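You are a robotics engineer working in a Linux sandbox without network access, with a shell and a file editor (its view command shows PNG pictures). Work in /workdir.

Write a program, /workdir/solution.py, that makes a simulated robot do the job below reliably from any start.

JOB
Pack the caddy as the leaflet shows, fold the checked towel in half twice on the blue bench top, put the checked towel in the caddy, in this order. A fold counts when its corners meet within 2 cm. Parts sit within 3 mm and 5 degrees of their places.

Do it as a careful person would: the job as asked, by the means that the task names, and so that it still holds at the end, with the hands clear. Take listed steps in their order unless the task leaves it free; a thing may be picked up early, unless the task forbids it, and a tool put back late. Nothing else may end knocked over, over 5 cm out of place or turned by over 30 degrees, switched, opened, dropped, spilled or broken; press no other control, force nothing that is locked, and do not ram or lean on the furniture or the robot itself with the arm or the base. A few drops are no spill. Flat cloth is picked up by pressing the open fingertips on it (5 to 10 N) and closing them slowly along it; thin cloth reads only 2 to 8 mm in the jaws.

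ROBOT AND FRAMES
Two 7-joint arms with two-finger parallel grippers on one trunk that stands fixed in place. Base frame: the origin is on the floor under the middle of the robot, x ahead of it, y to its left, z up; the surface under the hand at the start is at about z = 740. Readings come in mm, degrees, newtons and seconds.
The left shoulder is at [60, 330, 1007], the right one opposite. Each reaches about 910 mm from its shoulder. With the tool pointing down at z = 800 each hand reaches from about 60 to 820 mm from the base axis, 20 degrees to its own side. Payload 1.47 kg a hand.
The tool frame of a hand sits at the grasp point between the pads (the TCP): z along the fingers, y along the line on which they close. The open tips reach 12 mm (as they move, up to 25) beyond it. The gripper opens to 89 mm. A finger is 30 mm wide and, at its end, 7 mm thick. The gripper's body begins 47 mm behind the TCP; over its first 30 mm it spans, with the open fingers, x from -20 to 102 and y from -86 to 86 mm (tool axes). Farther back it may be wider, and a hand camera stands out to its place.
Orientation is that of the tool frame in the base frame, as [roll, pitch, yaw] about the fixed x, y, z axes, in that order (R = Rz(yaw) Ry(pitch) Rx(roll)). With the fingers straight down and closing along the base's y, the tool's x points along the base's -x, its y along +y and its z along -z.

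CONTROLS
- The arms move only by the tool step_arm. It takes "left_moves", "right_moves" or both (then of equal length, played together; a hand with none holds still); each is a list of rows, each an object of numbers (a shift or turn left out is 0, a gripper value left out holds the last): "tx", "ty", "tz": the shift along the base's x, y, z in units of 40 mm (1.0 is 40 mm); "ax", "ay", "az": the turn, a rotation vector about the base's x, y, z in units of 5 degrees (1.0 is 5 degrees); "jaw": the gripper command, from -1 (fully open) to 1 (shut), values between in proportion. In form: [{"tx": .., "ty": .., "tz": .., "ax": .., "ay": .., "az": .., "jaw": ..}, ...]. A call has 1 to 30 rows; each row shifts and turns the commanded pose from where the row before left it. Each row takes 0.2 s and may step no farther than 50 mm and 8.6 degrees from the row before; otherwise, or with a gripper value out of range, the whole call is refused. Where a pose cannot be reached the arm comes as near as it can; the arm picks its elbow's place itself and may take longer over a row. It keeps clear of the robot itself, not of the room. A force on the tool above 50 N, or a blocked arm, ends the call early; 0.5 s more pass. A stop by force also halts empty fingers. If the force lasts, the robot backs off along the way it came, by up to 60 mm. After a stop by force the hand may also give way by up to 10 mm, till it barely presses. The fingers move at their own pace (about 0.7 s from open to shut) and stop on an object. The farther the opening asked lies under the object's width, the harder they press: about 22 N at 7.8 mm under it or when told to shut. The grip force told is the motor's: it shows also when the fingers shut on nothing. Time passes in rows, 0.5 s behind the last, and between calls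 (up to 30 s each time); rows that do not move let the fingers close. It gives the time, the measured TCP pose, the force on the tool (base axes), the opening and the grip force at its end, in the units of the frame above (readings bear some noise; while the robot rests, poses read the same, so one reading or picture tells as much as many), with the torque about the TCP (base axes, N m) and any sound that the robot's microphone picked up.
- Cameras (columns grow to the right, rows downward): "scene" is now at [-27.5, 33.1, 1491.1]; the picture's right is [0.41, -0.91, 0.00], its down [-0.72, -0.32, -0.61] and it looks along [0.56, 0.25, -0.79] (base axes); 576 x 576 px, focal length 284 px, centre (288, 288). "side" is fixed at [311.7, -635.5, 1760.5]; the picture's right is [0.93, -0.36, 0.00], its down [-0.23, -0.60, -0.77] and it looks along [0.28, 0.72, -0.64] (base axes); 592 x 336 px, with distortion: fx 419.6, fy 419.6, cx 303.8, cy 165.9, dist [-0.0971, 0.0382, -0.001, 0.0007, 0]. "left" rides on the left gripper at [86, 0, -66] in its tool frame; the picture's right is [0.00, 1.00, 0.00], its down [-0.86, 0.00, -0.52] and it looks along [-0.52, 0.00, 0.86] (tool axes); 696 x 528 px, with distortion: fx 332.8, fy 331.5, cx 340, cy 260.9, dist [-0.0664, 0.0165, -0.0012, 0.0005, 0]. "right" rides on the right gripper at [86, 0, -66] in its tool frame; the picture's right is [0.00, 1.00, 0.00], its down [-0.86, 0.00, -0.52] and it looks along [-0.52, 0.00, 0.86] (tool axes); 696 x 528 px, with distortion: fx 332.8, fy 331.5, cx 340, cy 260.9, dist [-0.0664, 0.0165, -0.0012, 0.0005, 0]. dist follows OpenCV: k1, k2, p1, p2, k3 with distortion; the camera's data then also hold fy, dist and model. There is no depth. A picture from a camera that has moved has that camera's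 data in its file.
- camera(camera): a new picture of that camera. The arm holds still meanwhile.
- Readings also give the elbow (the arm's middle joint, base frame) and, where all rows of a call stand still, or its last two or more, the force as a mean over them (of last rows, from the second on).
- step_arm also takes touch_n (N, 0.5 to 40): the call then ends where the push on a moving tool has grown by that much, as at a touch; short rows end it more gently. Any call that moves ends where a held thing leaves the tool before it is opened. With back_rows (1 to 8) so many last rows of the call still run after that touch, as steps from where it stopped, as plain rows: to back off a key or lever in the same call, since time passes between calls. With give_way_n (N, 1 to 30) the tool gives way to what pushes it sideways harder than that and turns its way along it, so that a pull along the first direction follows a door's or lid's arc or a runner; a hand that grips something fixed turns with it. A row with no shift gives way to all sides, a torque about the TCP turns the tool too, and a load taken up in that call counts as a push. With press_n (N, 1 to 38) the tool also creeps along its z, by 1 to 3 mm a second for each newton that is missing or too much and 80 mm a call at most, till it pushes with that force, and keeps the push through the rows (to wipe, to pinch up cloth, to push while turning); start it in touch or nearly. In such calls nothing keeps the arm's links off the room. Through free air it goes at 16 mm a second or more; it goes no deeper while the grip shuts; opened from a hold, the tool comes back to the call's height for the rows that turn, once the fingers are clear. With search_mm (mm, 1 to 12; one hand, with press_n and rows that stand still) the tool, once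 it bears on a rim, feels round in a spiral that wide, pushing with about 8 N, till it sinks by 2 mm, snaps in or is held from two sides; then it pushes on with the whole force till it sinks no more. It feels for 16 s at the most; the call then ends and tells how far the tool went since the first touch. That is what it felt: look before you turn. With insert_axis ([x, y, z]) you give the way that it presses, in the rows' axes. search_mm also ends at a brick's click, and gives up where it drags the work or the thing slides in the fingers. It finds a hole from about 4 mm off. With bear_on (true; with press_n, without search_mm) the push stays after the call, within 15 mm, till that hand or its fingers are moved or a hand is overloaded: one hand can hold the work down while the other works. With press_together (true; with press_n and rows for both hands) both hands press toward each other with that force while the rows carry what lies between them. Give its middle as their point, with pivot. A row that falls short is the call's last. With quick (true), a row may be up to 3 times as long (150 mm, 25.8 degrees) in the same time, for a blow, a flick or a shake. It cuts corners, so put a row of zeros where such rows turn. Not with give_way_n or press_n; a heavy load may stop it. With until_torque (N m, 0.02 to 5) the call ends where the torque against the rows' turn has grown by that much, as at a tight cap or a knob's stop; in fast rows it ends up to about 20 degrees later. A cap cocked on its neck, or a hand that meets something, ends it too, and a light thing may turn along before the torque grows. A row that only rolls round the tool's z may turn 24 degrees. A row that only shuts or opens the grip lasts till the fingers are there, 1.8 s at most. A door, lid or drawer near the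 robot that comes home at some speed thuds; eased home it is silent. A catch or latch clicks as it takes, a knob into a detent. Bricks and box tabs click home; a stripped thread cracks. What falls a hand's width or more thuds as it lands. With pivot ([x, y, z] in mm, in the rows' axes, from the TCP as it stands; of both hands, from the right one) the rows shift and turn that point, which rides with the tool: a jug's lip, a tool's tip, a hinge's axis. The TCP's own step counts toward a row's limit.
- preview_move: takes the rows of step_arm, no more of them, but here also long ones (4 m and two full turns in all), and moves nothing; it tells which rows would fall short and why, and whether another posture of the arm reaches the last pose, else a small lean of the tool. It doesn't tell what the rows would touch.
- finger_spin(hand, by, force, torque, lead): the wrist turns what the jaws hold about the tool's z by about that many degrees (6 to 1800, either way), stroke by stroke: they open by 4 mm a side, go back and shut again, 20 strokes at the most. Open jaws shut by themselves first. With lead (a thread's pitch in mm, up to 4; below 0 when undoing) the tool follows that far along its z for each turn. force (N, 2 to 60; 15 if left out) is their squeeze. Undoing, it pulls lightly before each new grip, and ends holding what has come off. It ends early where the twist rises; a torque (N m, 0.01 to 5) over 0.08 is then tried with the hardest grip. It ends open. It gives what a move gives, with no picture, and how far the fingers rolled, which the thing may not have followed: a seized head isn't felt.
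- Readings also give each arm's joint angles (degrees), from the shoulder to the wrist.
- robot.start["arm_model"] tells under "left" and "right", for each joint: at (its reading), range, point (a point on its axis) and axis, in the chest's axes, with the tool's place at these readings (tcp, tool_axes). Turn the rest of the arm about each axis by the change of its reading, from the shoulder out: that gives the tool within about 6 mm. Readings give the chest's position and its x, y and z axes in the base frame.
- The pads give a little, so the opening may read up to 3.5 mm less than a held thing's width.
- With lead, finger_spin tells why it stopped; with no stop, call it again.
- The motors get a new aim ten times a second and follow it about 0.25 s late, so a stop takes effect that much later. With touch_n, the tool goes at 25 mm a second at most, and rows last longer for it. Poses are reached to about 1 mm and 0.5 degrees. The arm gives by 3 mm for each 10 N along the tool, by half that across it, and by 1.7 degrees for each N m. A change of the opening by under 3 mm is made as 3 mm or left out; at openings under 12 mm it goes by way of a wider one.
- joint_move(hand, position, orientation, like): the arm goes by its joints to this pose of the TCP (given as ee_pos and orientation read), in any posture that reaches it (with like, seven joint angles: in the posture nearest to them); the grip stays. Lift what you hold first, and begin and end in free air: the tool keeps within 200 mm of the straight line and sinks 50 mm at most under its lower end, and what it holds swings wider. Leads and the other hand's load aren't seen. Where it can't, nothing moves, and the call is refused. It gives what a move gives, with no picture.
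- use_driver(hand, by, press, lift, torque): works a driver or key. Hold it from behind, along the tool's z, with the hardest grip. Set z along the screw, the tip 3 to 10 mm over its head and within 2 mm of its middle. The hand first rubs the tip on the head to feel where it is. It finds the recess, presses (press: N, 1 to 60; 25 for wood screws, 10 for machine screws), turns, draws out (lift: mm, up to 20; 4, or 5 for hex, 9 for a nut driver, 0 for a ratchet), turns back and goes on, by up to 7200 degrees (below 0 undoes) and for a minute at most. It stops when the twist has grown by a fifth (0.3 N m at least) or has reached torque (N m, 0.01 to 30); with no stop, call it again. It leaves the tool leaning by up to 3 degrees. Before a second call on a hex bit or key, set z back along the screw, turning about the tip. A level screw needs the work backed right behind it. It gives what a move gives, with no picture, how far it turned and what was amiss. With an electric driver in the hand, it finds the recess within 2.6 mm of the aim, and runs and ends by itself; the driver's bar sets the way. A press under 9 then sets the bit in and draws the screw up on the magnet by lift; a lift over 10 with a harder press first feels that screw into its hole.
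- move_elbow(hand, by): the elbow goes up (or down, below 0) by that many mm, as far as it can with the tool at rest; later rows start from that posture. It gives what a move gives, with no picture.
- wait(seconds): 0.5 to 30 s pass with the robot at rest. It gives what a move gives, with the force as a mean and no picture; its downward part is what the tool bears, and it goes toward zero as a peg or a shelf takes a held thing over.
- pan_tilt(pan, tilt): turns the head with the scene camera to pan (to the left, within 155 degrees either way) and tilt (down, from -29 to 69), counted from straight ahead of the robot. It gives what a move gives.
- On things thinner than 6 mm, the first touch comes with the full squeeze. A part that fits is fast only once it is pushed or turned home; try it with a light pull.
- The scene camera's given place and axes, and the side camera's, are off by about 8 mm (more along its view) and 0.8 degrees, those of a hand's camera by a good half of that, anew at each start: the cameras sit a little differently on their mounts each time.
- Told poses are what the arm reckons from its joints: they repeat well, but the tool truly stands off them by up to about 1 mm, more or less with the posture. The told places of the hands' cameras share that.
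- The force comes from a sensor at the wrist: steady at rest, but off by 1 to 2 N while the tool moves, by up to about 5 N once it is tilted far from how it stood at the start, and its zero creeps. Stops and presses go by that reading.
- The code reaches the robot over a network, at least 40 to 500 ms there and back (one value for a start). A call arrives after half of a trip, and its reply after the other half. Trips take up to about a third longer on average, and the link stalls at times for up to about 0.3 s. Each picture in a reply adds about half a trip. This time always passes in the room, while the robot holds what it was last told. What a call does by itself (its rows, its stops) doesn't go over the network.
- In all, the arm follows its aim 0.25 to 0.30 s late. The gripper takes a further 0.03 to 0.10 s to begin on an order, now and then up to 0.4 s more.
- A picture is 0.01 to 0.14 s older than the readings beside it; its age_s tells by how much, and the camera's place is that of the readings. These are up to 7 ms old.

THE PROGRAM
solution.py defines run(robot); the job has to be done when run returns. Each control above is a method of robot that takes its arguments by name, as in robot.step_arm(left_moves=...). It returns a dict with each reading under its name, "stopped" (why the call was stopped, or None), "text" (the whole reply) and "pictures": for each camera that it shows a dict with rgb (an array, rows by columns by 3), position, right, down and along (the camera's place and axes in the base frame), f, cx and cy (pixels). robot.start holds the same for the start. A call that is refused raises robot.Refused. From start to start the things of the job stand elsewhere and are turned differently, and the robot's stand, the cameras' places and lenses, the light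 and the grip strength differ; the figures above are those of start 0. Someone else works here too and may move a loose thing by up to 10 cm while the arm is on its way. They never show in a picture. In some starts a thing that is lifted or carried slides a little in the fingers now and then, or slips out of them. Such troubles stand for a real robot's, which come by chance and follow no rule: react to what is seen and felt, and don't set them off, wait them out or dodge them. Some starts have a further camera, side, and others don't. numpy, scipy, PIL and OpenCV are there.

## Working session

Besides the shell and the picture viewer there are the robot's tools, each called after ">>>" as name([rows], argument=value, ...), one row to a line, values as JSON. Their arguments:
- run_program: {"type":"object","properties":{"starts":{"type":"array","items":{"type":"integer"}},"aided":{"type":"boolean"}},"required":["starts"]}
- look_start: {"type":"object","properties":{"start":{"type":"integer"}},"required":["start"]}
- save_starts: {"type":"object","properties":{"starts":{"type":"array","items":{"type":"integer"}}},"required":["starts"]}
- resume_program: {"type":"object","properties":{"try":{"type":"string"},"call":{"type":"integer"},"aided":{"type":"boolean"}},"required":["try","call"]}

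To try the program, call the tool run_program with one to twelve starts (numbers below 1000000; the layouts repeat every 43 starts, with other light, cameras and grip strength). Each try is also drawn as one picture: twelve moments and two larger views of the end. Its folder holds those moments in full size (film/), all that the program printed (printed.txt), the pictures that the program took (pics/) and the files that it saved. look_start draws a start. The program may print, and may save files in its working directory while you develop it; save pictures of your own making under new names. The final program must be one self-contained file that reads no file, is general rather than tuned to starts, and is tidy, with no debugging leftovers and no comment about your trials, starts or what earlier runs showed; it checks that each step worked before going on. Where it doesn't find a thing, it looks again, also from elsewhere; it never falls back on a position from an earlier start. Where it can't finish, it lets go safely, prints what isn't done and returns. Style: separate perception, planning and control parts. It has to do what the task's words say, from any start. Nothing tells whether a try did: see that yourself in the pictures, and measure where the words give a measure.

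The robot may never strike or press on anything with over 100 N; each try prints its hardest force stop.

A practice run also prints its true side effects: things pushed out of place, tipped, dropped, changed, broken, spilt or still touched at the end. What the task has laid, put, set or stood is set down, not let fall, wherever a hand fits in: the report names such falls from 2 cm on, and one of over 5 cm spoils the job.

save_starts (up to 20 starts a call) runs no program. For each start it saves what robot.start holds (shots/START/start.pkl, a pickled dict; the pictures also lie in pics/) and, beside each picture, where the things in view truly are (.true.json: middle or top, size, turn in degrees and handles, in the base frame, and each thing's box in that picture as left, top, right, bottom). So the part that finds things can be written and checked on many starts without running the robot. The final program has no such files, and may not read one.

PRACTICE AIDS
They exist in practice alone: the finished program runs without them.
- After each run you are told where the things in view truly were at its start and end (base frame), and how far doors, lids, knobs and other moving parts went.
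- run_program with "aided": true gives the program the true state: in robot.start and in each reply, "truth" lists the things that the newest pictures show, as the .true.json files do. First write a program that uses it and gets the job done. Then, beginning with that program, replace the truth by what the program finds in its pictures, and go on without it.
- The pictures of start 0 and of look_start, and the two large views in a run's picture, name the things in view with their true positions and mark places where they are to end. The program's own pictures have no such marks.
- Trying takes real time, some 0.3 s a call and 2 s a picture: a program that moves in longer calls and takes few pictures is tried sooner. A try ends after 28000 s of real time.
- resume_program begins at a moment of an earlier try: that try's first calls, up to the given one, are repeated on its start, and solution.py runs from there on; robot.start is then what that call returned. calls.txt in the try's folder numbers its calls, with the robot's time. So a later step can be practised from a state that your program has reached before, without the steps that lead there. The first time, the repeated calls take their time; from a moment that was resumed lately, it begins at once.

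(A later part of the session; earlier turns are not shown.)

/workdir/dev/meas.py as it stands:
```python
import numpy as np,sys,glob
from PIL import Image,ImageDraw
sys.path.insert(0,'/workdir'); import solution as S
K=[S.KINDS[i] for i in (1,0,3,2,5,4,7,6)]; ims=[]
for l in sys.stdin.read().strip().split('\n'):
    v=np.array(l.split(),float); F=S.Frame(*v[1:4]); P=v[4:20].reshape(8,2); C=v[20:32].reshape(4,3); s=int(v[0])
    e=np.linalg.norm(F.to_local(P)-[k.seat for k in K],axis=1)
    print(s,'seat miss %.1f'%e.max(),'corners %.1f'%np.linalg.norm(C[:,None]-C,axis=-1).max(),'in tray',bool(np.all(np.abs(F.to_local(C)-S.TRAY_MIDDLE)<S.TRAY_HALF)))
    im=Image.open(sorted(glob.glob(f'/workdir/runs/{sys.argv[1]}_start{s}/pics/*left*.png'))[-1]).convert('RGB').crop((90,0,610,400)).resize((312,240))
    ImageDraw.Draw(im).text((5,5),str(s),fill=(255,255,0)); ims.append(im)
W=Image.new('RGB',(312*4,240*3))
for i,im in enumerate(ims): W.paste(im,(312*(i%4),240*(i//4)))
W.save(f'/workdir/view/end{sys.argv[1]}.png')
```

>>> run_program(starts=[6003,6047,6110,6158,6221,6287,6349,6402,6466,6530,6594,6671])

```text
start 6003: the program ran to its end; ended at 485 s after 237 calls; force stops 0; side effects: none; picture: runs/070_start6003/film.png
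truly, at the start (base frame, mm): wooden caddy middle [456.0, 590.0, 861.0], turned -98.0 degrees; oil bottle middle [766.0, 364.0, 890.0], turned -19.0 degrees; tape roll middle [731.0, 264.0, 844.0], turned -66.0 degrees; round capacitor middle [474.0, -65.0, 869.0], turned 176.0 degrees; pocket torch middle [583.0, 328.0, 890.0], turned -7.0 degrees; grease tin middle [699.0, 389.0, 858.0], turned -90.0 degrees; solder tube middle [625.0, 61.0, 872.0], turned -33.0 degrees; copper wire reel middle [580.0, 400.0, 860.0], turned 87.0 degrees; fuse tube middle [620.0, 171.0, 862.0], turned 58.0 degrees; checked towel middle [411.0, 195.0, 836.0], its own corners [[271.0, 16.0, 836.0], [550.0, 18.0, 836.0], [544.0, 372.0, 836.0], [274.0, 373.0, 836.0]], 99% lying open; blue bench top top [635.0, 395.0, 835.0], turned -90.0 degrees; caddy top [399.0, 598.0, 843.0], turned -98.0 degrees
truly, at the end (base frame, mm): wooden caddy middle [456.0, 590.0, 861.0], turned -98.0 degrees; oil bottle middle [595.0, 665.0, 898.0], turned 21.0 degrees; tape roll middle [585.0, 602.0, 874.0], turned -62.0 degrees; round capacitor middle [576.0, 539.0, 877.0], turned -105.0 degrees; pocket torch middle [568.0, 478.0, 898.0], turned 9.0 degrees; grease tin middle [534.0, 674.0, 866.0], turned -134.0 degrees; solder tube middle [524.0, 610.0, 880.0], turned -17.0 degrees; copper wire reel middle [516.0, 549.0, 868.0], turned -48.0 degrees; fuse tube middle [508.0, 488.0, 870.0], turned 103.0 degrees; checked towel middle [394.0, 593.0, 846.0], its own corners [[323.0, 515.0, 848.0], [322.0, 514.0, 846.0], [324.0, 512.0, 846.0], [324.0, 513.0, 844.0]], 26% lying open; blue bench top top [635.0, 395.0, 835.0], turned -90.0 degrees; caddy top [399.0, 598.0, 843.0], turned -98.0 degrees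; open fan base middle [590.0, -490.0, 775.0], turned -90.0 degrees
Packing the tape roll: stopped in row 11 (left hand): the held thing left the tool; the commanded pose is now the measured one.
Packing the capacitor: stopped in row 6 (left hand): the held thing left the tool; the commanded pose is now the measured one.
The job is done.

start 6047: the program ran to its end; ended at 420 s after 195 calls; force stops 0; side effects: none; picture: runs/070_start6047/film.png
truly, at the start (base frame, mm): wooden caddy middle [424.0, 685.0, 861.0], turned -11.0 degrees; oil bottle middle [507.0, 409.0, 890.0], turned -121.0 degrees; tape roll middle [627.0, 110.0, 844.0], turned 109.0 degrees; round capacitor middle [587.0, 221.0, 869.0], turned -65.0 degrees; pocket torch middle [685.0, 410.0, 890.0], turned -149.0 degrees; grease tin middle [681.0, 315.0, 858.0], turned -172.0 degrees; solder tube middle [552.0, -52.0, 872.0], turned -166.0 degrees; copper wire reel middle [670.0, 217.0, 860.0], turned 103.0 degrees; fuse tube middle [663.0, -116.0, 862.0], turned -113.0 degrees; checked towel middle [390.0, 164.0, 836.0], its own corners [[268.0, -27.0, 836.0], [545.0, 2.0, 836.0], [504.0, 353.0, 836.0], [236.0, 328.0, 836.0]], 100% lying open; blue bench top top [635.0, 395.0, 835.0], turned -90.0 degrees; caddy top [414.0, 628.0, 843.0], turned -11.0 degrees
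truly, at the end (base frame, mm): wooden caddy middle [424.0, 685.0, 861.0], turned -11.0 degrees; oil bottle middle [355.0, 826.0, 898.0], turned -103.0 degrees; tape roll middle [418.0, 814.0, 874.0], turned -177.0 degrees; round capacitor middle [479.0, 802.0, 877.0], turned -25.0 degrees; pocket torch middle [540.0, 791.0, 898.0], turned -163.0 degrees; grease tin middle [344.0, 765.0, 866.0], turned -114.0 degrees; solder tube middle [407.0, 753.0, 880.0], turned -57.0 degrees; copper wire reel middle [468.0, 743.0, 868.0], turned 99.0 degrees; fuse tube middle [528.0, 732.0, 870.0], turned -36.0 degrees; checked towel middle [407.0, 632.0, 846.0], its own corners [[331.0, 705.0, 849.0], [330.0, 707.0, 847.0], [330.0, 707.0, 846.0], [330.0, 707.0, 844.0]], 27% lying open; blue bench top top [635.0, 395.0, 835.0], turned -90.0 degrees; caddy top [414.0, 628.0, 843.0], turned -11.0 degrees; caddy leaflet middle [704.0, 708.0, 968.0], turned -91.0 degrees; open fan base middle [590.0, -490.0, 775.0], turned -90.0 degrees
The job is done.

start 6110: the program ran to its end; ended at 419 s after 195 calls; force stops 0; side effects: none; picture: runs/070_start6110/film.png
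truly, at the start (base frame, mm): wooden caddy middle [476.0, 703.0, 861.0], turned -179.0 degrees; oil bottle middle [714.0, 80.0, 890.0], turned -10.0 degrees; tape roll middle [780.0, 359.0, 844.0], turned 69.0 degrees; round capacitor middle [736.0, 212.0, 869.0], turned 43.0 degrees; pocket torch middle [591.0, 428.0, 890.0], turned -106.0 degrees; grease tin middle [688.0, 464.0, 858.0], turned 16.0 degrees; solder tube middle [649.0, 10.0, 872.0], turned 116.0 degrees; copper wire reel middle [641.0, 207.0, 860.0], turned -60.0 degrees; fuse tube middle [448.0, 93.0, 862.0], turned 25.0 degrees; checked towel middle [404.0, 313.0, 836.0], its own corners [[307.0, 108.0, 836.0], [579.0, 171.0, 836.0], [494.0, 515.0, 836.0], [230.0, 457.0, 836.0]], 100% lying open; blue bench top top [635.0, 495.0, 835.0], turned -90.0 degrees; caddy top [474.0, 761.0, 843.0], turned -179.0 degrees; open fan base middle [590.0, -390.0, 775.0], turned -90.0 degrees; cross screw middle [535.0, -583.0, 760.0], turned 90.0 degrees; cross screw middle [575.0, -583.0, 760.0], turned 90.0 degrees; rubber foot middle [545.0, -619.0, 764.0], turned 90.0 degrees
truly, at the end (base frame, mm): wooden caddy middle [476.0, 703.0, 861.0], turned -179.0 degrees; oil bottle middle [573.0, 580.0, 898.0], turned 37.0 degrees; tape roll middle [509.0, 577.0, 874.0], turned 95.0 degrees; round capacitor middle [447.0, 576.0, 877.0], turned -164.0 degrees; pocket torch middle [385.0, 575.0, 898.0], turned -79.0 degrees; grease tin middle [570.0, 640.0, 866.0], turned 165.0 degrees; solder tube middle [506.0, 638.0, 880.0], turned 150.0 degrees; copper wire reel middle [445.0, 637.0, 868.0], turned 3.0 degrees; fuse tube middle [383.0, 635.0, 870.0], turned 110.0 degrees; checked towel middle [477.0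, 758.0, 846.0], its own corners [[567.0, 700.0, 848.0], [568.0, 698.0, 847.0], [568.0, 702.0, 846.0], [568.0, 706.0, 844.0]], 27% lying open; blue bench top top [635.0, 495.0, 835.0], turned -90.0 degrees; caddy top [474.0, 761.0, 843.0], turned -179.0 degrees; caddy leaflet middle [761.0, 739.0, 968.0], turned -100.0 degrees
The job is done.

start 6158: the program ran to its end; ended at 420 s after 199 calls; force stops 0; side effects: none; picture: runs/070_start6158/film.png
truly, at the start (base frame, mm): wooden caddy middle [385.0, 573.0, 861.0], turned -76.0 degrees; oil bottle middle [514.0, -97.0, 890.0], turned 84.0 degrees; tape roll middle [552.0, 75.0, 844.0], turned -167.0 degrees; round capacitor middle [381.0, -92.0, 869.0], turned -41.0 degrees; pocket torch middle [573.0, 358.0, 890.0], turned -84.0 degrees; grease tin middle [642.0, 216.0, 858.0], turned 81.0 degrees; solder tube middle [534.0, -34.0, 872.0], turned -38.0 degrees; copper wire reel middle [682.0, 45.0, 860.0], turned 162.0 degrees; fuse tube middle [574.0, 247.0, 862.0], turned 38.0 degrees; checked towel middle [345.0, 118.0, 836.0], its own corners [[203.0, -59.0, 836.0], [482.0, -60.0, 836.0], [479.0, 294.0, 836.0], [210.0, 298.0, 836.0]], 99% lying open; blue bench top top [585.0, 345.0, 835.0], turned -90.0 degrees; caddy top [328.0, 559.0, 843.0], turned -76.0 degrees
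truly, at the end (base frame, mm): wooden caddy middle [385.0, 573.0, 861.0], turned -76.0 degrees; oil bottle middle [484.0, 695.0, 898.0], turned -142.0 degrees; tape roll middle [499.0, 633.0, 874.0], turned 178.0 degrees; round capacitor middle [514.0, 573.0, 877.0], turned 80.0 degrees; pocket torch middle [529.0, 513.0, 898.0], turned -116.0 degrees; grease tin middle [424.0, 680.0, 866.0], turned 86.0 degrees; solder tube middle [440.0, 618.0, 880.0], turned 7.0 degrees; copper wire reel middle [455.0, 559.0, 868.0], turned 116.0 degrees; fuse tube middle [471.0, 498.0, 870.0], turned 99.0 degrees; checked towel middle [326.0, 552.0, 846.0], its own corners [[292.0, 451.0, 849.0], [290.0, 451.0, 847.0], [293.0, 450.0, 845.0], [296.0, 450.0, 844.0]], 27% lying open; blue bench top top [585.0, 345.0, 835.0], turned -90.0 degrees; caddy top [328.0, 559.0, 843.0], turned -76.0 degrees; open fan base middle [540.0, -540.0, 775.0], turned -90.0 degrees; run capacitor middle [481.0, -328.0, 749.0], turned -82.0 degrees
The job is done.

start 6221: the program ran to its end; ended at 558 s after 249 calls; force stops 0; side effects: none; picture: runs/070_start6221/film.png
truly, at the start (base frame, mm): wooden caddy middle [432.0, 685.0, 861.0], turned 80.0 degrees; oil bottle middle [716.0, -4.0, 890.0], turned -60.0 degrees; tape roll middle [720.0, 98.0, 844.0], turned 49.0 degrees; round capacitor middle [620.0, -59.0, 869.0], turned 0.0 degrees; pocket torch middle [439.0, 406.0, 890.0], turned -131.0 degrees; grease tin middle [612.0, 353.0, 858.0], turned 165.0 degrees; solder tube middle [500.0, -103.0, 872.0], turned 149.0 degrees; copper wire reel middle [618.0, 214.0, 860.0], turned -56.0 degrees; fuse tube middle [623.0, 142.0, 862.0], turned -23.0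 degrees; checked towel middle [391.0, 200.0, 836.0], its own corners [[254.0, 19.0, 836.0], [533.0, 25.0, 836.0], [520.0, 380.0, 836.0], [251.0, 376.0, 836.0]], 100% lying open; blue bench top top [635.0, 395.0, 835.0], turned -90.0 degrees; caddy top [489.0, 675.0, 843.0], turned 80.0 degrees; run capacitor middle [530.0, -278.0, 749.0], turned -82.0 degrees; open fan base middle [590.0, -490.0, 775.0], turned -90.0 degrees
truly, at the end (base frame, mm): wooden caddy middle [432.0, 687.0, 861.0], turned 80.0 degrees; oil bottle middle [291.0, 617.0, 898.0], turned 15.0 degrees; tape roll middle [303.0, 680.0, 874.0], turned 126.0 degrees; round capacitor middle [314.0, 741.0, 877.0], turned 92.0 degrees; pocket torch middle [325.0, 802.0, 898.0], turned -86.0 degrees; grease tin middle [351.0, 605.0, 866.0], turned -50.0 degrees; solder tube middle [362.0, 669.0, 880.0], turned -149.0 degrees; copper wire reel middle [374.0, 731.0, 868.0], turned 37.0 degrees; fuse tube middle [385.0, 790.0, 870.0], turned 51.0 degrees; checked towel middle [484.0, 671.0, 846.0], its own corners [[413.0, 594.0, 849.0], [411.0, 594.0, 847.0], [412.0, 592.0, 845.0], [413.0, 591.0, 844.0]], 26% lying open; blue bench top top [635.0, 395.0, 835.0], turned -90.0 degrees; caddy top [489.0, 677.0, 843.0], turned 80.0 degrees; open fan base middle [590.0, -490.0, 775.0], turned -90.0 degrees
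Packing the oil bottle: stopped in row 5 (left hand): the held thing left the tool; the commanded pose is now the measured one.
Packing the torch: stopped in row 8 (left hand): the held thing left the tool; the commanded pose is now the measured one.
Packing the torch: stopped in row 5 (left hand): the held thing left the tool; the commanded pose is now the measured one.
The job is done.

start 6287: the program ran to its end; ended at 445 s after 192 calls; force stops 0; side effects: none; picture: runs/070_start6287/film.png
truly, at the start (base frame, mm): wooden caddy middle [385.0, 573.0, 861.0], turned -76.0 degrees; oil bottle middle [514.0, -97.0, 890.0], turned 84.0 degrees; tape roll middle [552.0, 75.0, 844.0], turned -167.0 degrees; round capacitor middle [381.0, -92.0, 869.0], turned -41.0 degrees; pocket torch middle [573.0, 358.0, 890.0], turned -84.0 degrees; grease tin middle [643.0, 216.0, 858.0], turned 81.0 degrees; solder tube middle [534.0, -34.0, 872.0], turned -38.0 degrees; copper wire reel middle [682.0, 45.0, 860.0], turned 161.0 degrees; fuse tube middle [574.0, 247.0, 862.0], turned 38.0 degrees; checked towel middle [345.0, 118.0, 836.0], its own corners [[203.0, -59.0, 836.0], [482.0, -60.0, 836.0], [479.0, 294.0, 836.0], [210.0, 298.0, 836.0]], 99% lying open; blue bench top top [585.0, 345.0, 835.0], turned -90.0 degrees; caddy top [329.0, 559.0, 843.0], turned -76.0 degrees; caddy leaflet middle [768.0, 519.0, 968.0], turned -102.0 degrees
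truly, at the end (base frame, mm): wooden caddy middle [385.0, 565.0, 861.0], turned -77.0 degrees; oil bottle middle [486.0, 685.0, 898.0], turned -150.0 degrees; tape roll middle [500.0, 624.0, 874.0], turned -106.0 degrees; round capacitor middle [514.0, 563.0, 877.0], turned 79.0 degrees; pocket torch middle [530.0, 502.0, 898.0], turned -116.0 degrees; grease tin middle [427.0, 671.0, 866.0], turned 85.0 degrees; solder tube middle [441.0, 609.0, 880.0], turned 5.0 degrees; copper wire reel middle [456.0, 548.0, 868.0], turned 115.0 degrees; fuse tube middle [469.0, 488.0, 870.0], turned 98.0 degrees; checked towel middle [329.0, 545.0, 846.0], its own corners [[290.0, 447.0, 849.0], [288.0, 446.0, 847.0], [289.0, 445.0, 845.0], [292.0, 445.0, 844.0]], 27% lying open; blue bench top top [585.0, 345.0, 835.0], turned -90.0 degrees; caddy top [329.0, 552.0, 843.0], turned -77.0 degrees; open fan base middle [540.0, -540.0, 775.0], turned -90.0 degrees; run capacitor middle [480.0, -328.0, 749.0], turned -82.0 degrees
The job is done.

start 6349: the program ran to its end; ended at 454 s after 214 calls; force stops 0; side effects: none; picture: runs/070_start6349/film.png
truly, at the start (base frame, mm): wooden caddy middle [450.0, 768.0, 861.0], turned 16.0 degrees; oil bottle middle [562.0, 64.0, 890.0], turned 10.0 degrees; tape roll middle [728.0, 357.0, 844.0], turned -135.0 degrees; round capacitor middle [834.0, 381.0, 869.0], turned -100.0 degrees; pocket torch middle [588.0, 545.0, 890.0], turned -90.0 degrees; grease tin middle [637.0, 466.0, 858.0], turned -18.0 degrees; solder tube middle [507.0, -10.0, 872.0], turned 52.0 degrees; copper wire reel middle [605.0, 352.0, 860.0], turned -172.0 degrees; fuse tube middle [667.0, 134.0, 862.0], turned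 172.0 degrees; checked towel middle [384.0, 288.0, 836.0], its own corners [[251.0, 104.0, 836.0], [530.0, 117.0, 836.0], [509.0, 471.0, 836.0], [239.0, 460.0, 836.0]], 99% lying open; blue bench top top [635.0, 495.0, 835.0], turned -90.0 degrees; caddy top [466.0, 712.0, 843.0], turned 16.0 degrees
truly, at the end (base frame, mm): wooden caddy middle [450.0, 768.0, 861.0], turned 16.0 degrees; oil bottle middle [325.0, 865.0, 898.0], turned 91.0 degrees; tape roll middle [387.0, 881.0, 874.0], turned -82.0 degrees; round capacitor middle [448.0, 897.0, 877.0], turned -68.0 degrees; pocket torch middle [507.0, 915.0, 898.0], turned -59.0 degrees; grease tin middle [342.0, 804.0, 866.0], turned 48.0 degrees; solder tube middle [404.0, 822.0, 880.0], turned -176.0 degrees; copper wire reel middle [464.0, 838.0, 868.0], turned -152.0 degrees; fuse tube middle [524.0, 855.0, 870.0], turned -121.0 degrees; checked towel middle [459.0, 712.0, 846.0], its own corners [[360.0, 747.0, 849.0], [358.0, 749.0, 847.0], [357.0, 749.0, 846.0], [357.0, 749.0, 844.0]], 27% lying open; blue bench top top [635.0, 495.0, 835.0], turned -90.0 degrees; caddy top [466.0, 712.0, 843.0], turned 16.0 degrees
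Packing the tape roll: stopped in row 25 (left hand): the held thing left the tool; the commanded pose is now the measured one.
The job is done.

start 6402: the program ran to its end; ended at 543 s after 246 calls; force stops 0; side effects: none; picture: runs/070_start6402/film.png
truly, at the start (base frame, mm): wooden caddy middle [381.0, 634.0, 861.0], turned -131.0 degrees; oil bottle middle [537.0, 115.0, 890.0], turned 2.0 degrees; tape roll middle [538.0, 305.0, 844.0], turned 160.0 degrees; round capacitor middle [418.0, 46.0, 871.0], turned 96.0 degrees; pocket torch middle [609.0, 152.0, 890.0], turned 102.0 degrees; grease tin middle [682.0, 434.0, 858.0], turned 155.0 degrees; solder tube middle [546.0, 176.0, 872.0], turned 57.0 degrees; copper wire reel middle [689.0, 212.0, 860.0], turned 167.0 degrees; fuse tube middle [587.0, 64.0, 862.0], turned 27.0 degrees; checked towel middle [329.0, 211.0, 836.0], its own corners [[193.0, 30.0, 836.0], [468.0, 39.0, 843.0], [458.0, 390.0, 836.0], [189.0, 387.0, 836.0]], 98% lying open; blue bench top top [585.0, 445.0, 835.0], turned -90.0 degrees; caddy top [337.0, 672.0, 843.0], turned -131.0 degrees; open fan base middle [540.0, -440.0, 775.0], turned -90.0 degrees
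truly, at the end (base frame, mm): wooden caddy middle [379.0, 633.0, 861.0], turned -131.0 degrees; oil bottle middle [536.0, 622.0, 898.0], turned 138.0 degrees; tape roll middle [494.0, 573.0, 874.0], turned -167.0 degrees; round capacitor middle [453.0, 526.0, 877.0], turned 144.0 degrees; pocket torch middle [414.0, 479.0, 898.0], turned 145.0 degrees; grease tin middle [490.0, 662.0, 866.0], turned 85.0 degrees; solder tube middle [447.0, 612.0, 880.0], turned 130.0 degrees; copper wire reel middle [407.0, 565.0, 868.0], turned -88.0 degrees; fuse tube middle [367.0, 519.0, 870.0], turned 156.0 degrees; checked towel middle [332.0, 668.0, 846.0], its own corners [[228.0, 643.0, 848.0], [227.0, 644.0, 847.0], [227.0, 641.0, 846.0], [229.0, 640.0, 844.0]], 27% lying open; blue bench top top [585.0, 445.0, 835.0], turned -90.0 degrees; caddy top [335.0, 670.0, 843.0], turned -131.0 degrees; open fan base middle [540.0, -440.0, 775.0], turned -90.0 degrees; rubber foot middle [495.0, -669.0, 764.0], turned 90.0 degrees
Packing the torch: stopped in row 5 (left hand): the held thing left the tool; the commanded pose is now the measured one.
Packing the torch: it did not go into its seat.
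The job is done.

start 6466: the program ran to its end; ended at 540 s after 254 calls; force stops 0; side effects: none; picture: runs/070_start6466/film.png
truly, at the start (base frame, mm): wooden caddy middle [383.0, 689.0, 861.0], turned -109.0 degrees; oil bottle middle [679.0, 7.0, 890.0], turned -70.0 degrees; tape roll middle [552.0, 405.0, 844.0], turned -95.0 degrees; round capacitor middle [640.0, -88.0, 869.0], turned -78.0 degrees; pocket torch middle [545.0, 315.0, 890.0], turned 70.0 degrees; grease tin middle [603.0, 88.0, 858.0], turned -21.0 degrees; solder tube middle [586.0, -27.0, 872.0], turned 19.0 degrees; copper wire reel middle [456.0, 474.0, 860.0], turned -9.0 degrees; fuse tube middle [506.0, 6.0, 862.0], turned -49.0 degrees; checked towel middle [354.0, 218.0, 836.0], its own corners [[223.0, 33.0, 836.0], [502.0, 49.0, 836.0], [477.0, 402.0, 836.0], [208.0, 389.0, 836.0]], 100% lying open; blue bench top top [585.0, 445.0, 835.0], turned -90.0 degrees; caddy top [328.0, 708.0, 843.0], turned -109.0 degrees
truly, at the end (base frame, mm): wooden caddy middle [383.0, 689.0, 861.0], turned -109.0 degrees; oil bottle middle [532.0, 737.0, 898.0], turned 3.0 degrees; tape roll middle [511.0, 675.0, 874.0], turned -96.0 degrees; round capacitor middle [490.0, 617.0, 877.0], turned 0.0 degrees; pocket torch middle [470.0, 558.0, 898.0], turned 102.0 degrees; grease tin middle [476.0, 756.0, 866.0], turned 29.0 degrees; solder tube middle [453.0, 696.0, 880.0], turned 126.0 degrees; copper wire reel middle [433.0, 637.0, 868.0], turned -160.0 degrees; fuse tube middle [412.0, 579.0, 870.0], turned 3.0 degrees; checked towel middle [327.0, 701.0, 846.0], its own corners [[240.0, 638.0, 849.0], [239.0, 639.0, 847.0], [242.0, 637.0, 846.0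], [243.0, 636.0, 844.0]], 27% lying open; blue bench top top [585.0, 445.0, 835.0], turned -90.0 degrees; caddy top [328.0, 708.0, 843.0], turned -109.0 degrees; open fan base middle [540.0, -440.0, 775.0], turned -90.0 degrees
Packing the capacitor: stopped in row 9 (left hand): the held thing left the tool; the commanded pose is now the measured one.
The job is done.

start 6530: the program ran to its end; ended at 449 s after 204 calls; force stops 0; side effects: none; picture: runs/070_start6530/film.png
truly, at the start (base frame, mm): wooden caddy middle [405.0, 585.0, 861.0], turned -174.0 degrees; oil bottle middle [542.0, -96.0, 890.0], turned 41.0 degrees; tape roll middle [614.0, 93.0, 844.0], turned 148.0 degrees; round capacitor middle [524.0, 101.0, 869.0], turned -78.0 degrees; pocket torch middle [543.0, 329.0, 890.0], turned 131.0 degrees; grease tin middle [566.0, 227.0, 858.0], turned 127.0 degrees; solder tube middle [486.0, -43.0, 872.0], turned -10.0 degrees; copper wire reel middle [664.0, 257.0, 860.0], turned 114.0 degrees; fuse tube middle [681.0, -9.0, 862.0], turned 46.0 degrees; checked towel middle [361.0, 195.0, 836.0], its own corners [[221.0, 16.0, 836.0], [500.0, 18.0, 836.0], [494.0, 372.0, 836.0], [224.0, 373.0, 836.0]], 99% lying open; blue bench top top [585.0, 395.0, 835.0], turned -90.0 degrees; caddy top [399.0, 642.0, 843.0], turned -174.0 degrees; caddy leaflet middle [719.0, 589.0, 968.0], turned -98.0 degrees; open fan base middle [540.0, -490.0, 775.0], turned -90.0 degrees; run capacitor middle [480.0, -278.0, 749.0], turned -82.0 degrees
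truly, at the end (base frame, mm): wooden caddy middle [397.0, 580.0, 861.0], turned -174.0 degrees; oil bottle middle [504.0, 464.0, 898.0], turned 101.0 degrees; tape roll middle [440.0, 458.0, 874.0], turned -171.0 degrees; round capacitor middle [379.0, 452.0, 877.0], turned -10.0 degrees; pocket torch middle [317.0, 446.0, 898.0], turned 170.0 degrees; grease tin middle [498.0, 525.0, 866.0], turned 33.0 degrees; solder tube middle [433.0, 518.0, 880.0], turned 119.0 degrees; copper wire reel middle [372.0, 513.0, 868.0], turned 172.0 degrees; fuse tube middle [311.0, 506.0, 870.0], turned 41.0 degrees; checked towel middle [384.0, 640.0, 846.0], its own corners [[291.0, 691.0, 849.0], [290.0, 692.0, 847.0], [289.0, 690.0, 846.0], [289.0, 690.0, 844.0]], 26% lying open; blue bench top top [585.0, 395.0, 835.0], turned -90.0 degrees; caddy top [392.0, 638.0, 843.0], turned -174.0 degrees; open fan base middle [540.0, -490.0, 775.0], turned -90.0 degrees
The job is done.

start 6594: the program ran to its end; ended at 533 s after 221 calls; force stops 0; side effects: none; picture: runs/070_start6594/film.png
truly, at the start (base frame, mm): wooden caddy middle [379.0, 586.0, 861.0], turned -138.0 degrees; oil bottle middle [609.0, 16.0, 890.0], turned -175.0 degrees; tape roll middle [543.0, 206.0, 844.0], turned -59.0 degrees; round capacitor middle [423.0, -148.0, 869.0], turned -71.0 degrees; pocket torch middle [525.0, 112.0, 890.0], turned 75.0 degrees; grease tin middle [681.0, 177.0, 858.0], turned -37.0 degrees; solder tube middle [531.0, -114.0, 872.0], turned -173.0 degrees; copper wire reel middle [595.0, -84.0, 860.0], turned -142.0 degrees; fuse tube middle [696.0, -89.0, 862.0], turned 168.0 degrees; checked towel middle [337.0, 157.0, 836.0],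 its own corners [[177.0, -4.0, 836.0], [454.0, -35.0, 836.0], [489.0, 318.0, 836.0], [221.0, 350.0, 836.0]], 100% lying open; blue bench top top [585.0, 345.0, 835.0], turned -90.0 degrees; caddy top [340.0, 630.0, 843.0], turned -138.0 degrees; caddy leaflet middle [699.0, 499.0, 968.0], turned -91.0 degrees
truly, at the end (base frame, mm): wooden caddy middle [377.0, 585.0, 861.0], turned -139.0 degrees; oil bottle middle [532.0, 552.0, 898.0], turned -90.0 degrees; tape roll middle [483.0, 510.0, 874.0], turned 9.0 degrees; round capacitor middle [436.0, 469.0, 877.0], turned 63.0 degrees; pocket torch middle [390.0, 428.0, 898.0], turned 117.0 degrees; grease tin middle [491.0, 599.0, 866.0], turned -91.0 degrees; solder tube middle [443.0, 556.0, 880.0], turned -77.0 degrees; copper wire reel middle [396.0, 514.0, 868.0], turned -15.0 degrees; fuse tube middle [350.0, 474.0, 870.0], turned 168.0 degrees; checked towel middle [332.0, 626.0, 846.0], its own corners [[227.0, 612.0, 849.0], [226.0, 612.0, 847.0], [227.0, 609.0, 846.0], [228.0, 609.0, 844.0]], 27% lying open; blue bench top top [585.0, 345.0, 835.0], turned -90.0 degrees; caddy top [339.0, 628.0, 843.0], turned -139.0 degrees; open fan base middle [540.0, -540.0, 775.0], turned -90.0 degrees; run capacitor middle [481.0, -328.0, 749.0], turned -82.0 degrees
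The towel was not pinched evenly with both hands; trying again.
The job is done.

start 6671: the program ran to its end; ended at 550 s after 231 calls; force stops 0; side effects: none; picture: runs/070_start6671/film.png
truly, at the start (base frame, mm): wooden caddy middle [364.0, 689.0, 861.0], turned 19.0 degrees; oil bottle middle [598.0, 207.0, 890.0], turned 48.0 degrees; tape roll middle [560.0, 348.0, 844.0], turned -83.0 degrees; round capacitor middle [641.0, 102.0, 869.0], turned -91.0 degrees; pocket torch middle [676.0, 254.0, 890.0], turned 59.0 degrees; grease tin middle [572.0, 437.0, 858.0], turned -120.0 degrees; solder tube middle [582.0, 125.0, 872.0], turned -63.0 degrees; copper wire reel middle [668.0, 376.0, 860.0], turned 80.0 degrees; fuse tube middle [499.0, -10.0, 862.0], turned 126.0 degrees; checked towel middle [361.0, 245.0, 836.0], its own corners [[221.0, 66.0, 836.0], [500.0, 68.0, 836.0], [494.0, 422.0, 836.0], [224.0, 423.0, 836.0]], 99% lying open; blue bench top top [585.0, 445.0, 835.0], turned -90.0 degrees; caddy top [383.0, 635.0, 843.0], turned 19.0 degrees; caddy leaflet middle [738.0, 642.0, 968.0], turned -92.0 degrees; open fan base middle [540.0, -440.0, 775.0], turned -90.0 degrees
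truly, at the end (base frame, mm): wooden caddy middle [364.0, 689.0, 861.0], turned 19.0 degrees; oil bottle middle [234.0, 778.0, 898.0], turned 119.0 degrees; tape roll middle [294.0, 798.0, 874.0], turned -52.0 degrees; round capacitor middle [353.0, 819.0, 877.0], turned -11.0 degrees; pocket torch middle [411.0, 840.0, 898.0], turned 118.0 degrees; grease tin middle [253.0, 719.0, 866.0], turned -48.0 degrees; solder tube middle [314.0, 740.0, 880.0], turned 62.0 degrees; copper wire reel middle [373.0, 761.0, 868.0], turned 136.0 degrees; fuse tube middle [432.0, 782.0, 870.0], turned -124.0 degrees; checked towel middle [375.0, 636.0, 846.0], its own corners [[273.0, 663.0, 849.0], [271.0, 664.0, 847.0], [273.0, 661.0, 846.0], [272.0, 661.0, 844.0]], 27% lying open; blue bench top top [585.0, 445.0, 835.0], turned -90.0 degrees; caddy top [383.0, 635.0, 843.0], turned 19.0 degrees; open fan base middle [540.0, -440.0, 775.0], turned -90.0 degrees
Packing the wire reel: stopped in row 7 (left hand): the held thing left the tool; the commanded pose is now the measured one.
Packing the wire reel: stopped in row 6 (left hand): the held thing left the tool; the commanded pose is now the measured one.
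The job is done.
```

```bash
cd /workdir; cp solution.py dev/solution_070.py; python dev/meas.py 070 <<'EOF'
6003 456 590 -98 595 665 585 602 576 539 568 478 534 674 524 610 516 549 508 488 323 515 848 322 514 846 324 512 846 324 513 844
6047 424 685 -11 355 826 418 814 479 802 540 791 344 765 407 753 468 743 528 732 331 705 849 330 707 847 330 707 846 330 707 844
6110 476 703 -179 573 580 509 577 447 576 385 575 570 640 506 638 445 637 383 635 567 700 848 568 698 847 568 702 846 568 706 844
6158 385 573 -76 484 695 499 633 514 573 529 513 424 680 440 618 455 559 471 498 292 451 849 290 451 847 293 450 845 296 450 844
6221 432 687 80 291 617 303 680 314 741 325 802 351 605 362 669 374 731 385 790 413 594 849 411 594 847 412 592 845 413 591 844
6287 385 565 -77 486 685 500 624 514 563 530 502 427 671 441 609 456 548 469 488 290 447 849 288 446 847 289 445 845 292 445 844
6349 450 768 16 325 865 387 881 448 897 507 915 342 804 404 822 464 838 524 855 360 747 849 358 749 847 357 749 846 357 749 844
6402 379 633 -131 536 622 494 573 453 526 414 479 490 662 447 612 407 565 367 519 228 643 848 227 644 847 227 641 846 229 640 844
6466 383 689 -109 532 737 511 675 490 617 470 558 476 756 453 696 433 637 412 579 240 638 849 239 639 847 242 637 846 243 636 844
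6530 397 580 -174 504 464 440 458 379 452 317 446 498 525 433 518 372 513 311 506 291 691 849 290 692 847 289 690 846 289 690 844
6594 377 585 -139 532 552 483 510 436 469 390 428 491 599 443 556 396 514 350 474 227 612 849 226 612 847 227 609 846 228 609 844
6671 364 689 19 234 778 294 798 353 819 411 840 253 719 314 740 373 761 432 782 273 663 849 271 664 847 273 661 846 272 661 844
EOF
grep -n -i "#\|trial\|start [0-9]\|debug\|open(\|pickle\|truth" solution.py | grep -v "====" | head -40
```

```text
6003 seat miss 1.8 corners 4.6 in tray True
6047 seat miss 1.9 corners 5.5 in tray True
6110 seat miss 1.6 corners 8.5 in tray True
6158 seat miss 1.6 corners 6.8 in tray True
6221 seat miss 1.3 corners 5.8 in tray True
6287 seat miss 1.7 corners 5.7 in tray True
6349 seat miss 2.2 corners 6.2 in tray True
6402 seat miss 1.6 corners 5.4 in tray True
6466 seat miss 1.9 corners 6.2 in tray True
6530 seat miss 1.3 corners 5.5 in tray True
6594 seat miss 1.4 corners 5.9 in tray True
6671 seat miss 1.5 corners 5.5 in tray True
19:# The things of the job
52:# In the leaflet's order, with their seats in the caddy's frame.
68:# Each colour is one or more ranges of hue, saturation and value, once the bench has been given BENCH_RGB.
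114:# Geometry
274:# Perception: pictures
430:# Perception: the caddy, and the camera's place on the hand
507:# Perception: the parts
697:# Perception: the bench, the leaflet and the towel
792:# Planning
1287:# Control
1461:# The job: keeping the scene up to date
1680:# The job: packing
1873:# The job: the towel
```

View /workdir/view/end070.png

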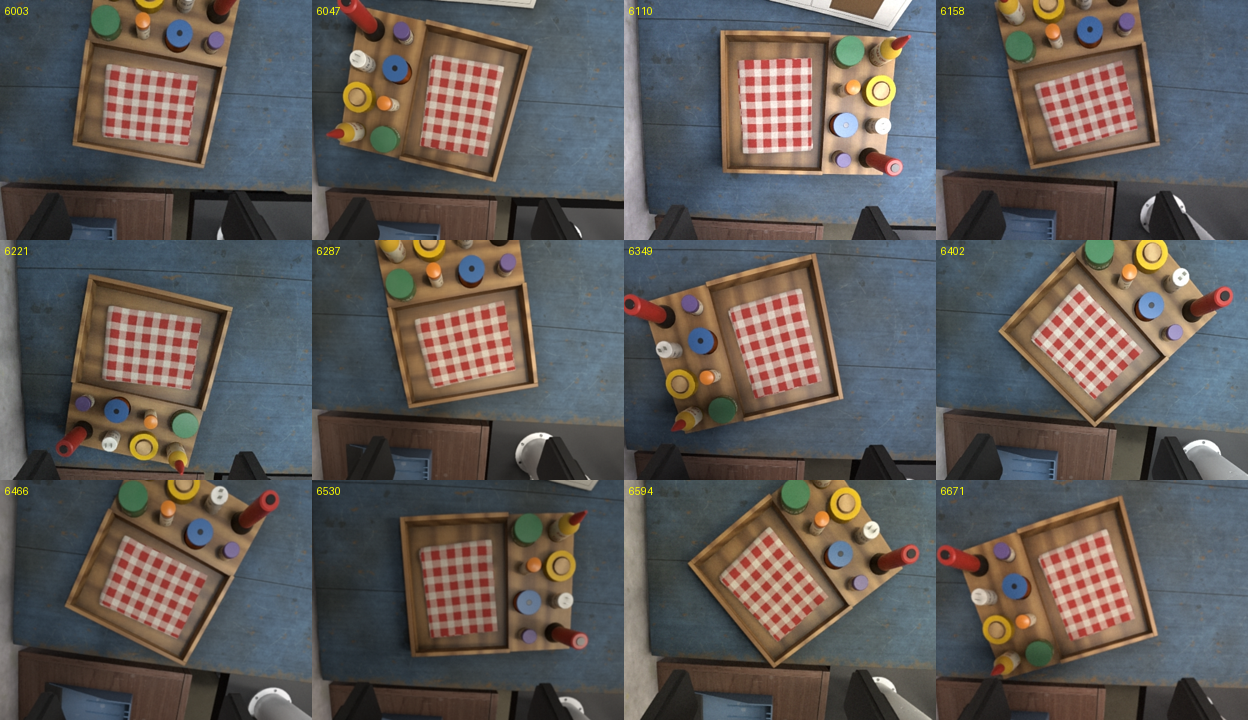

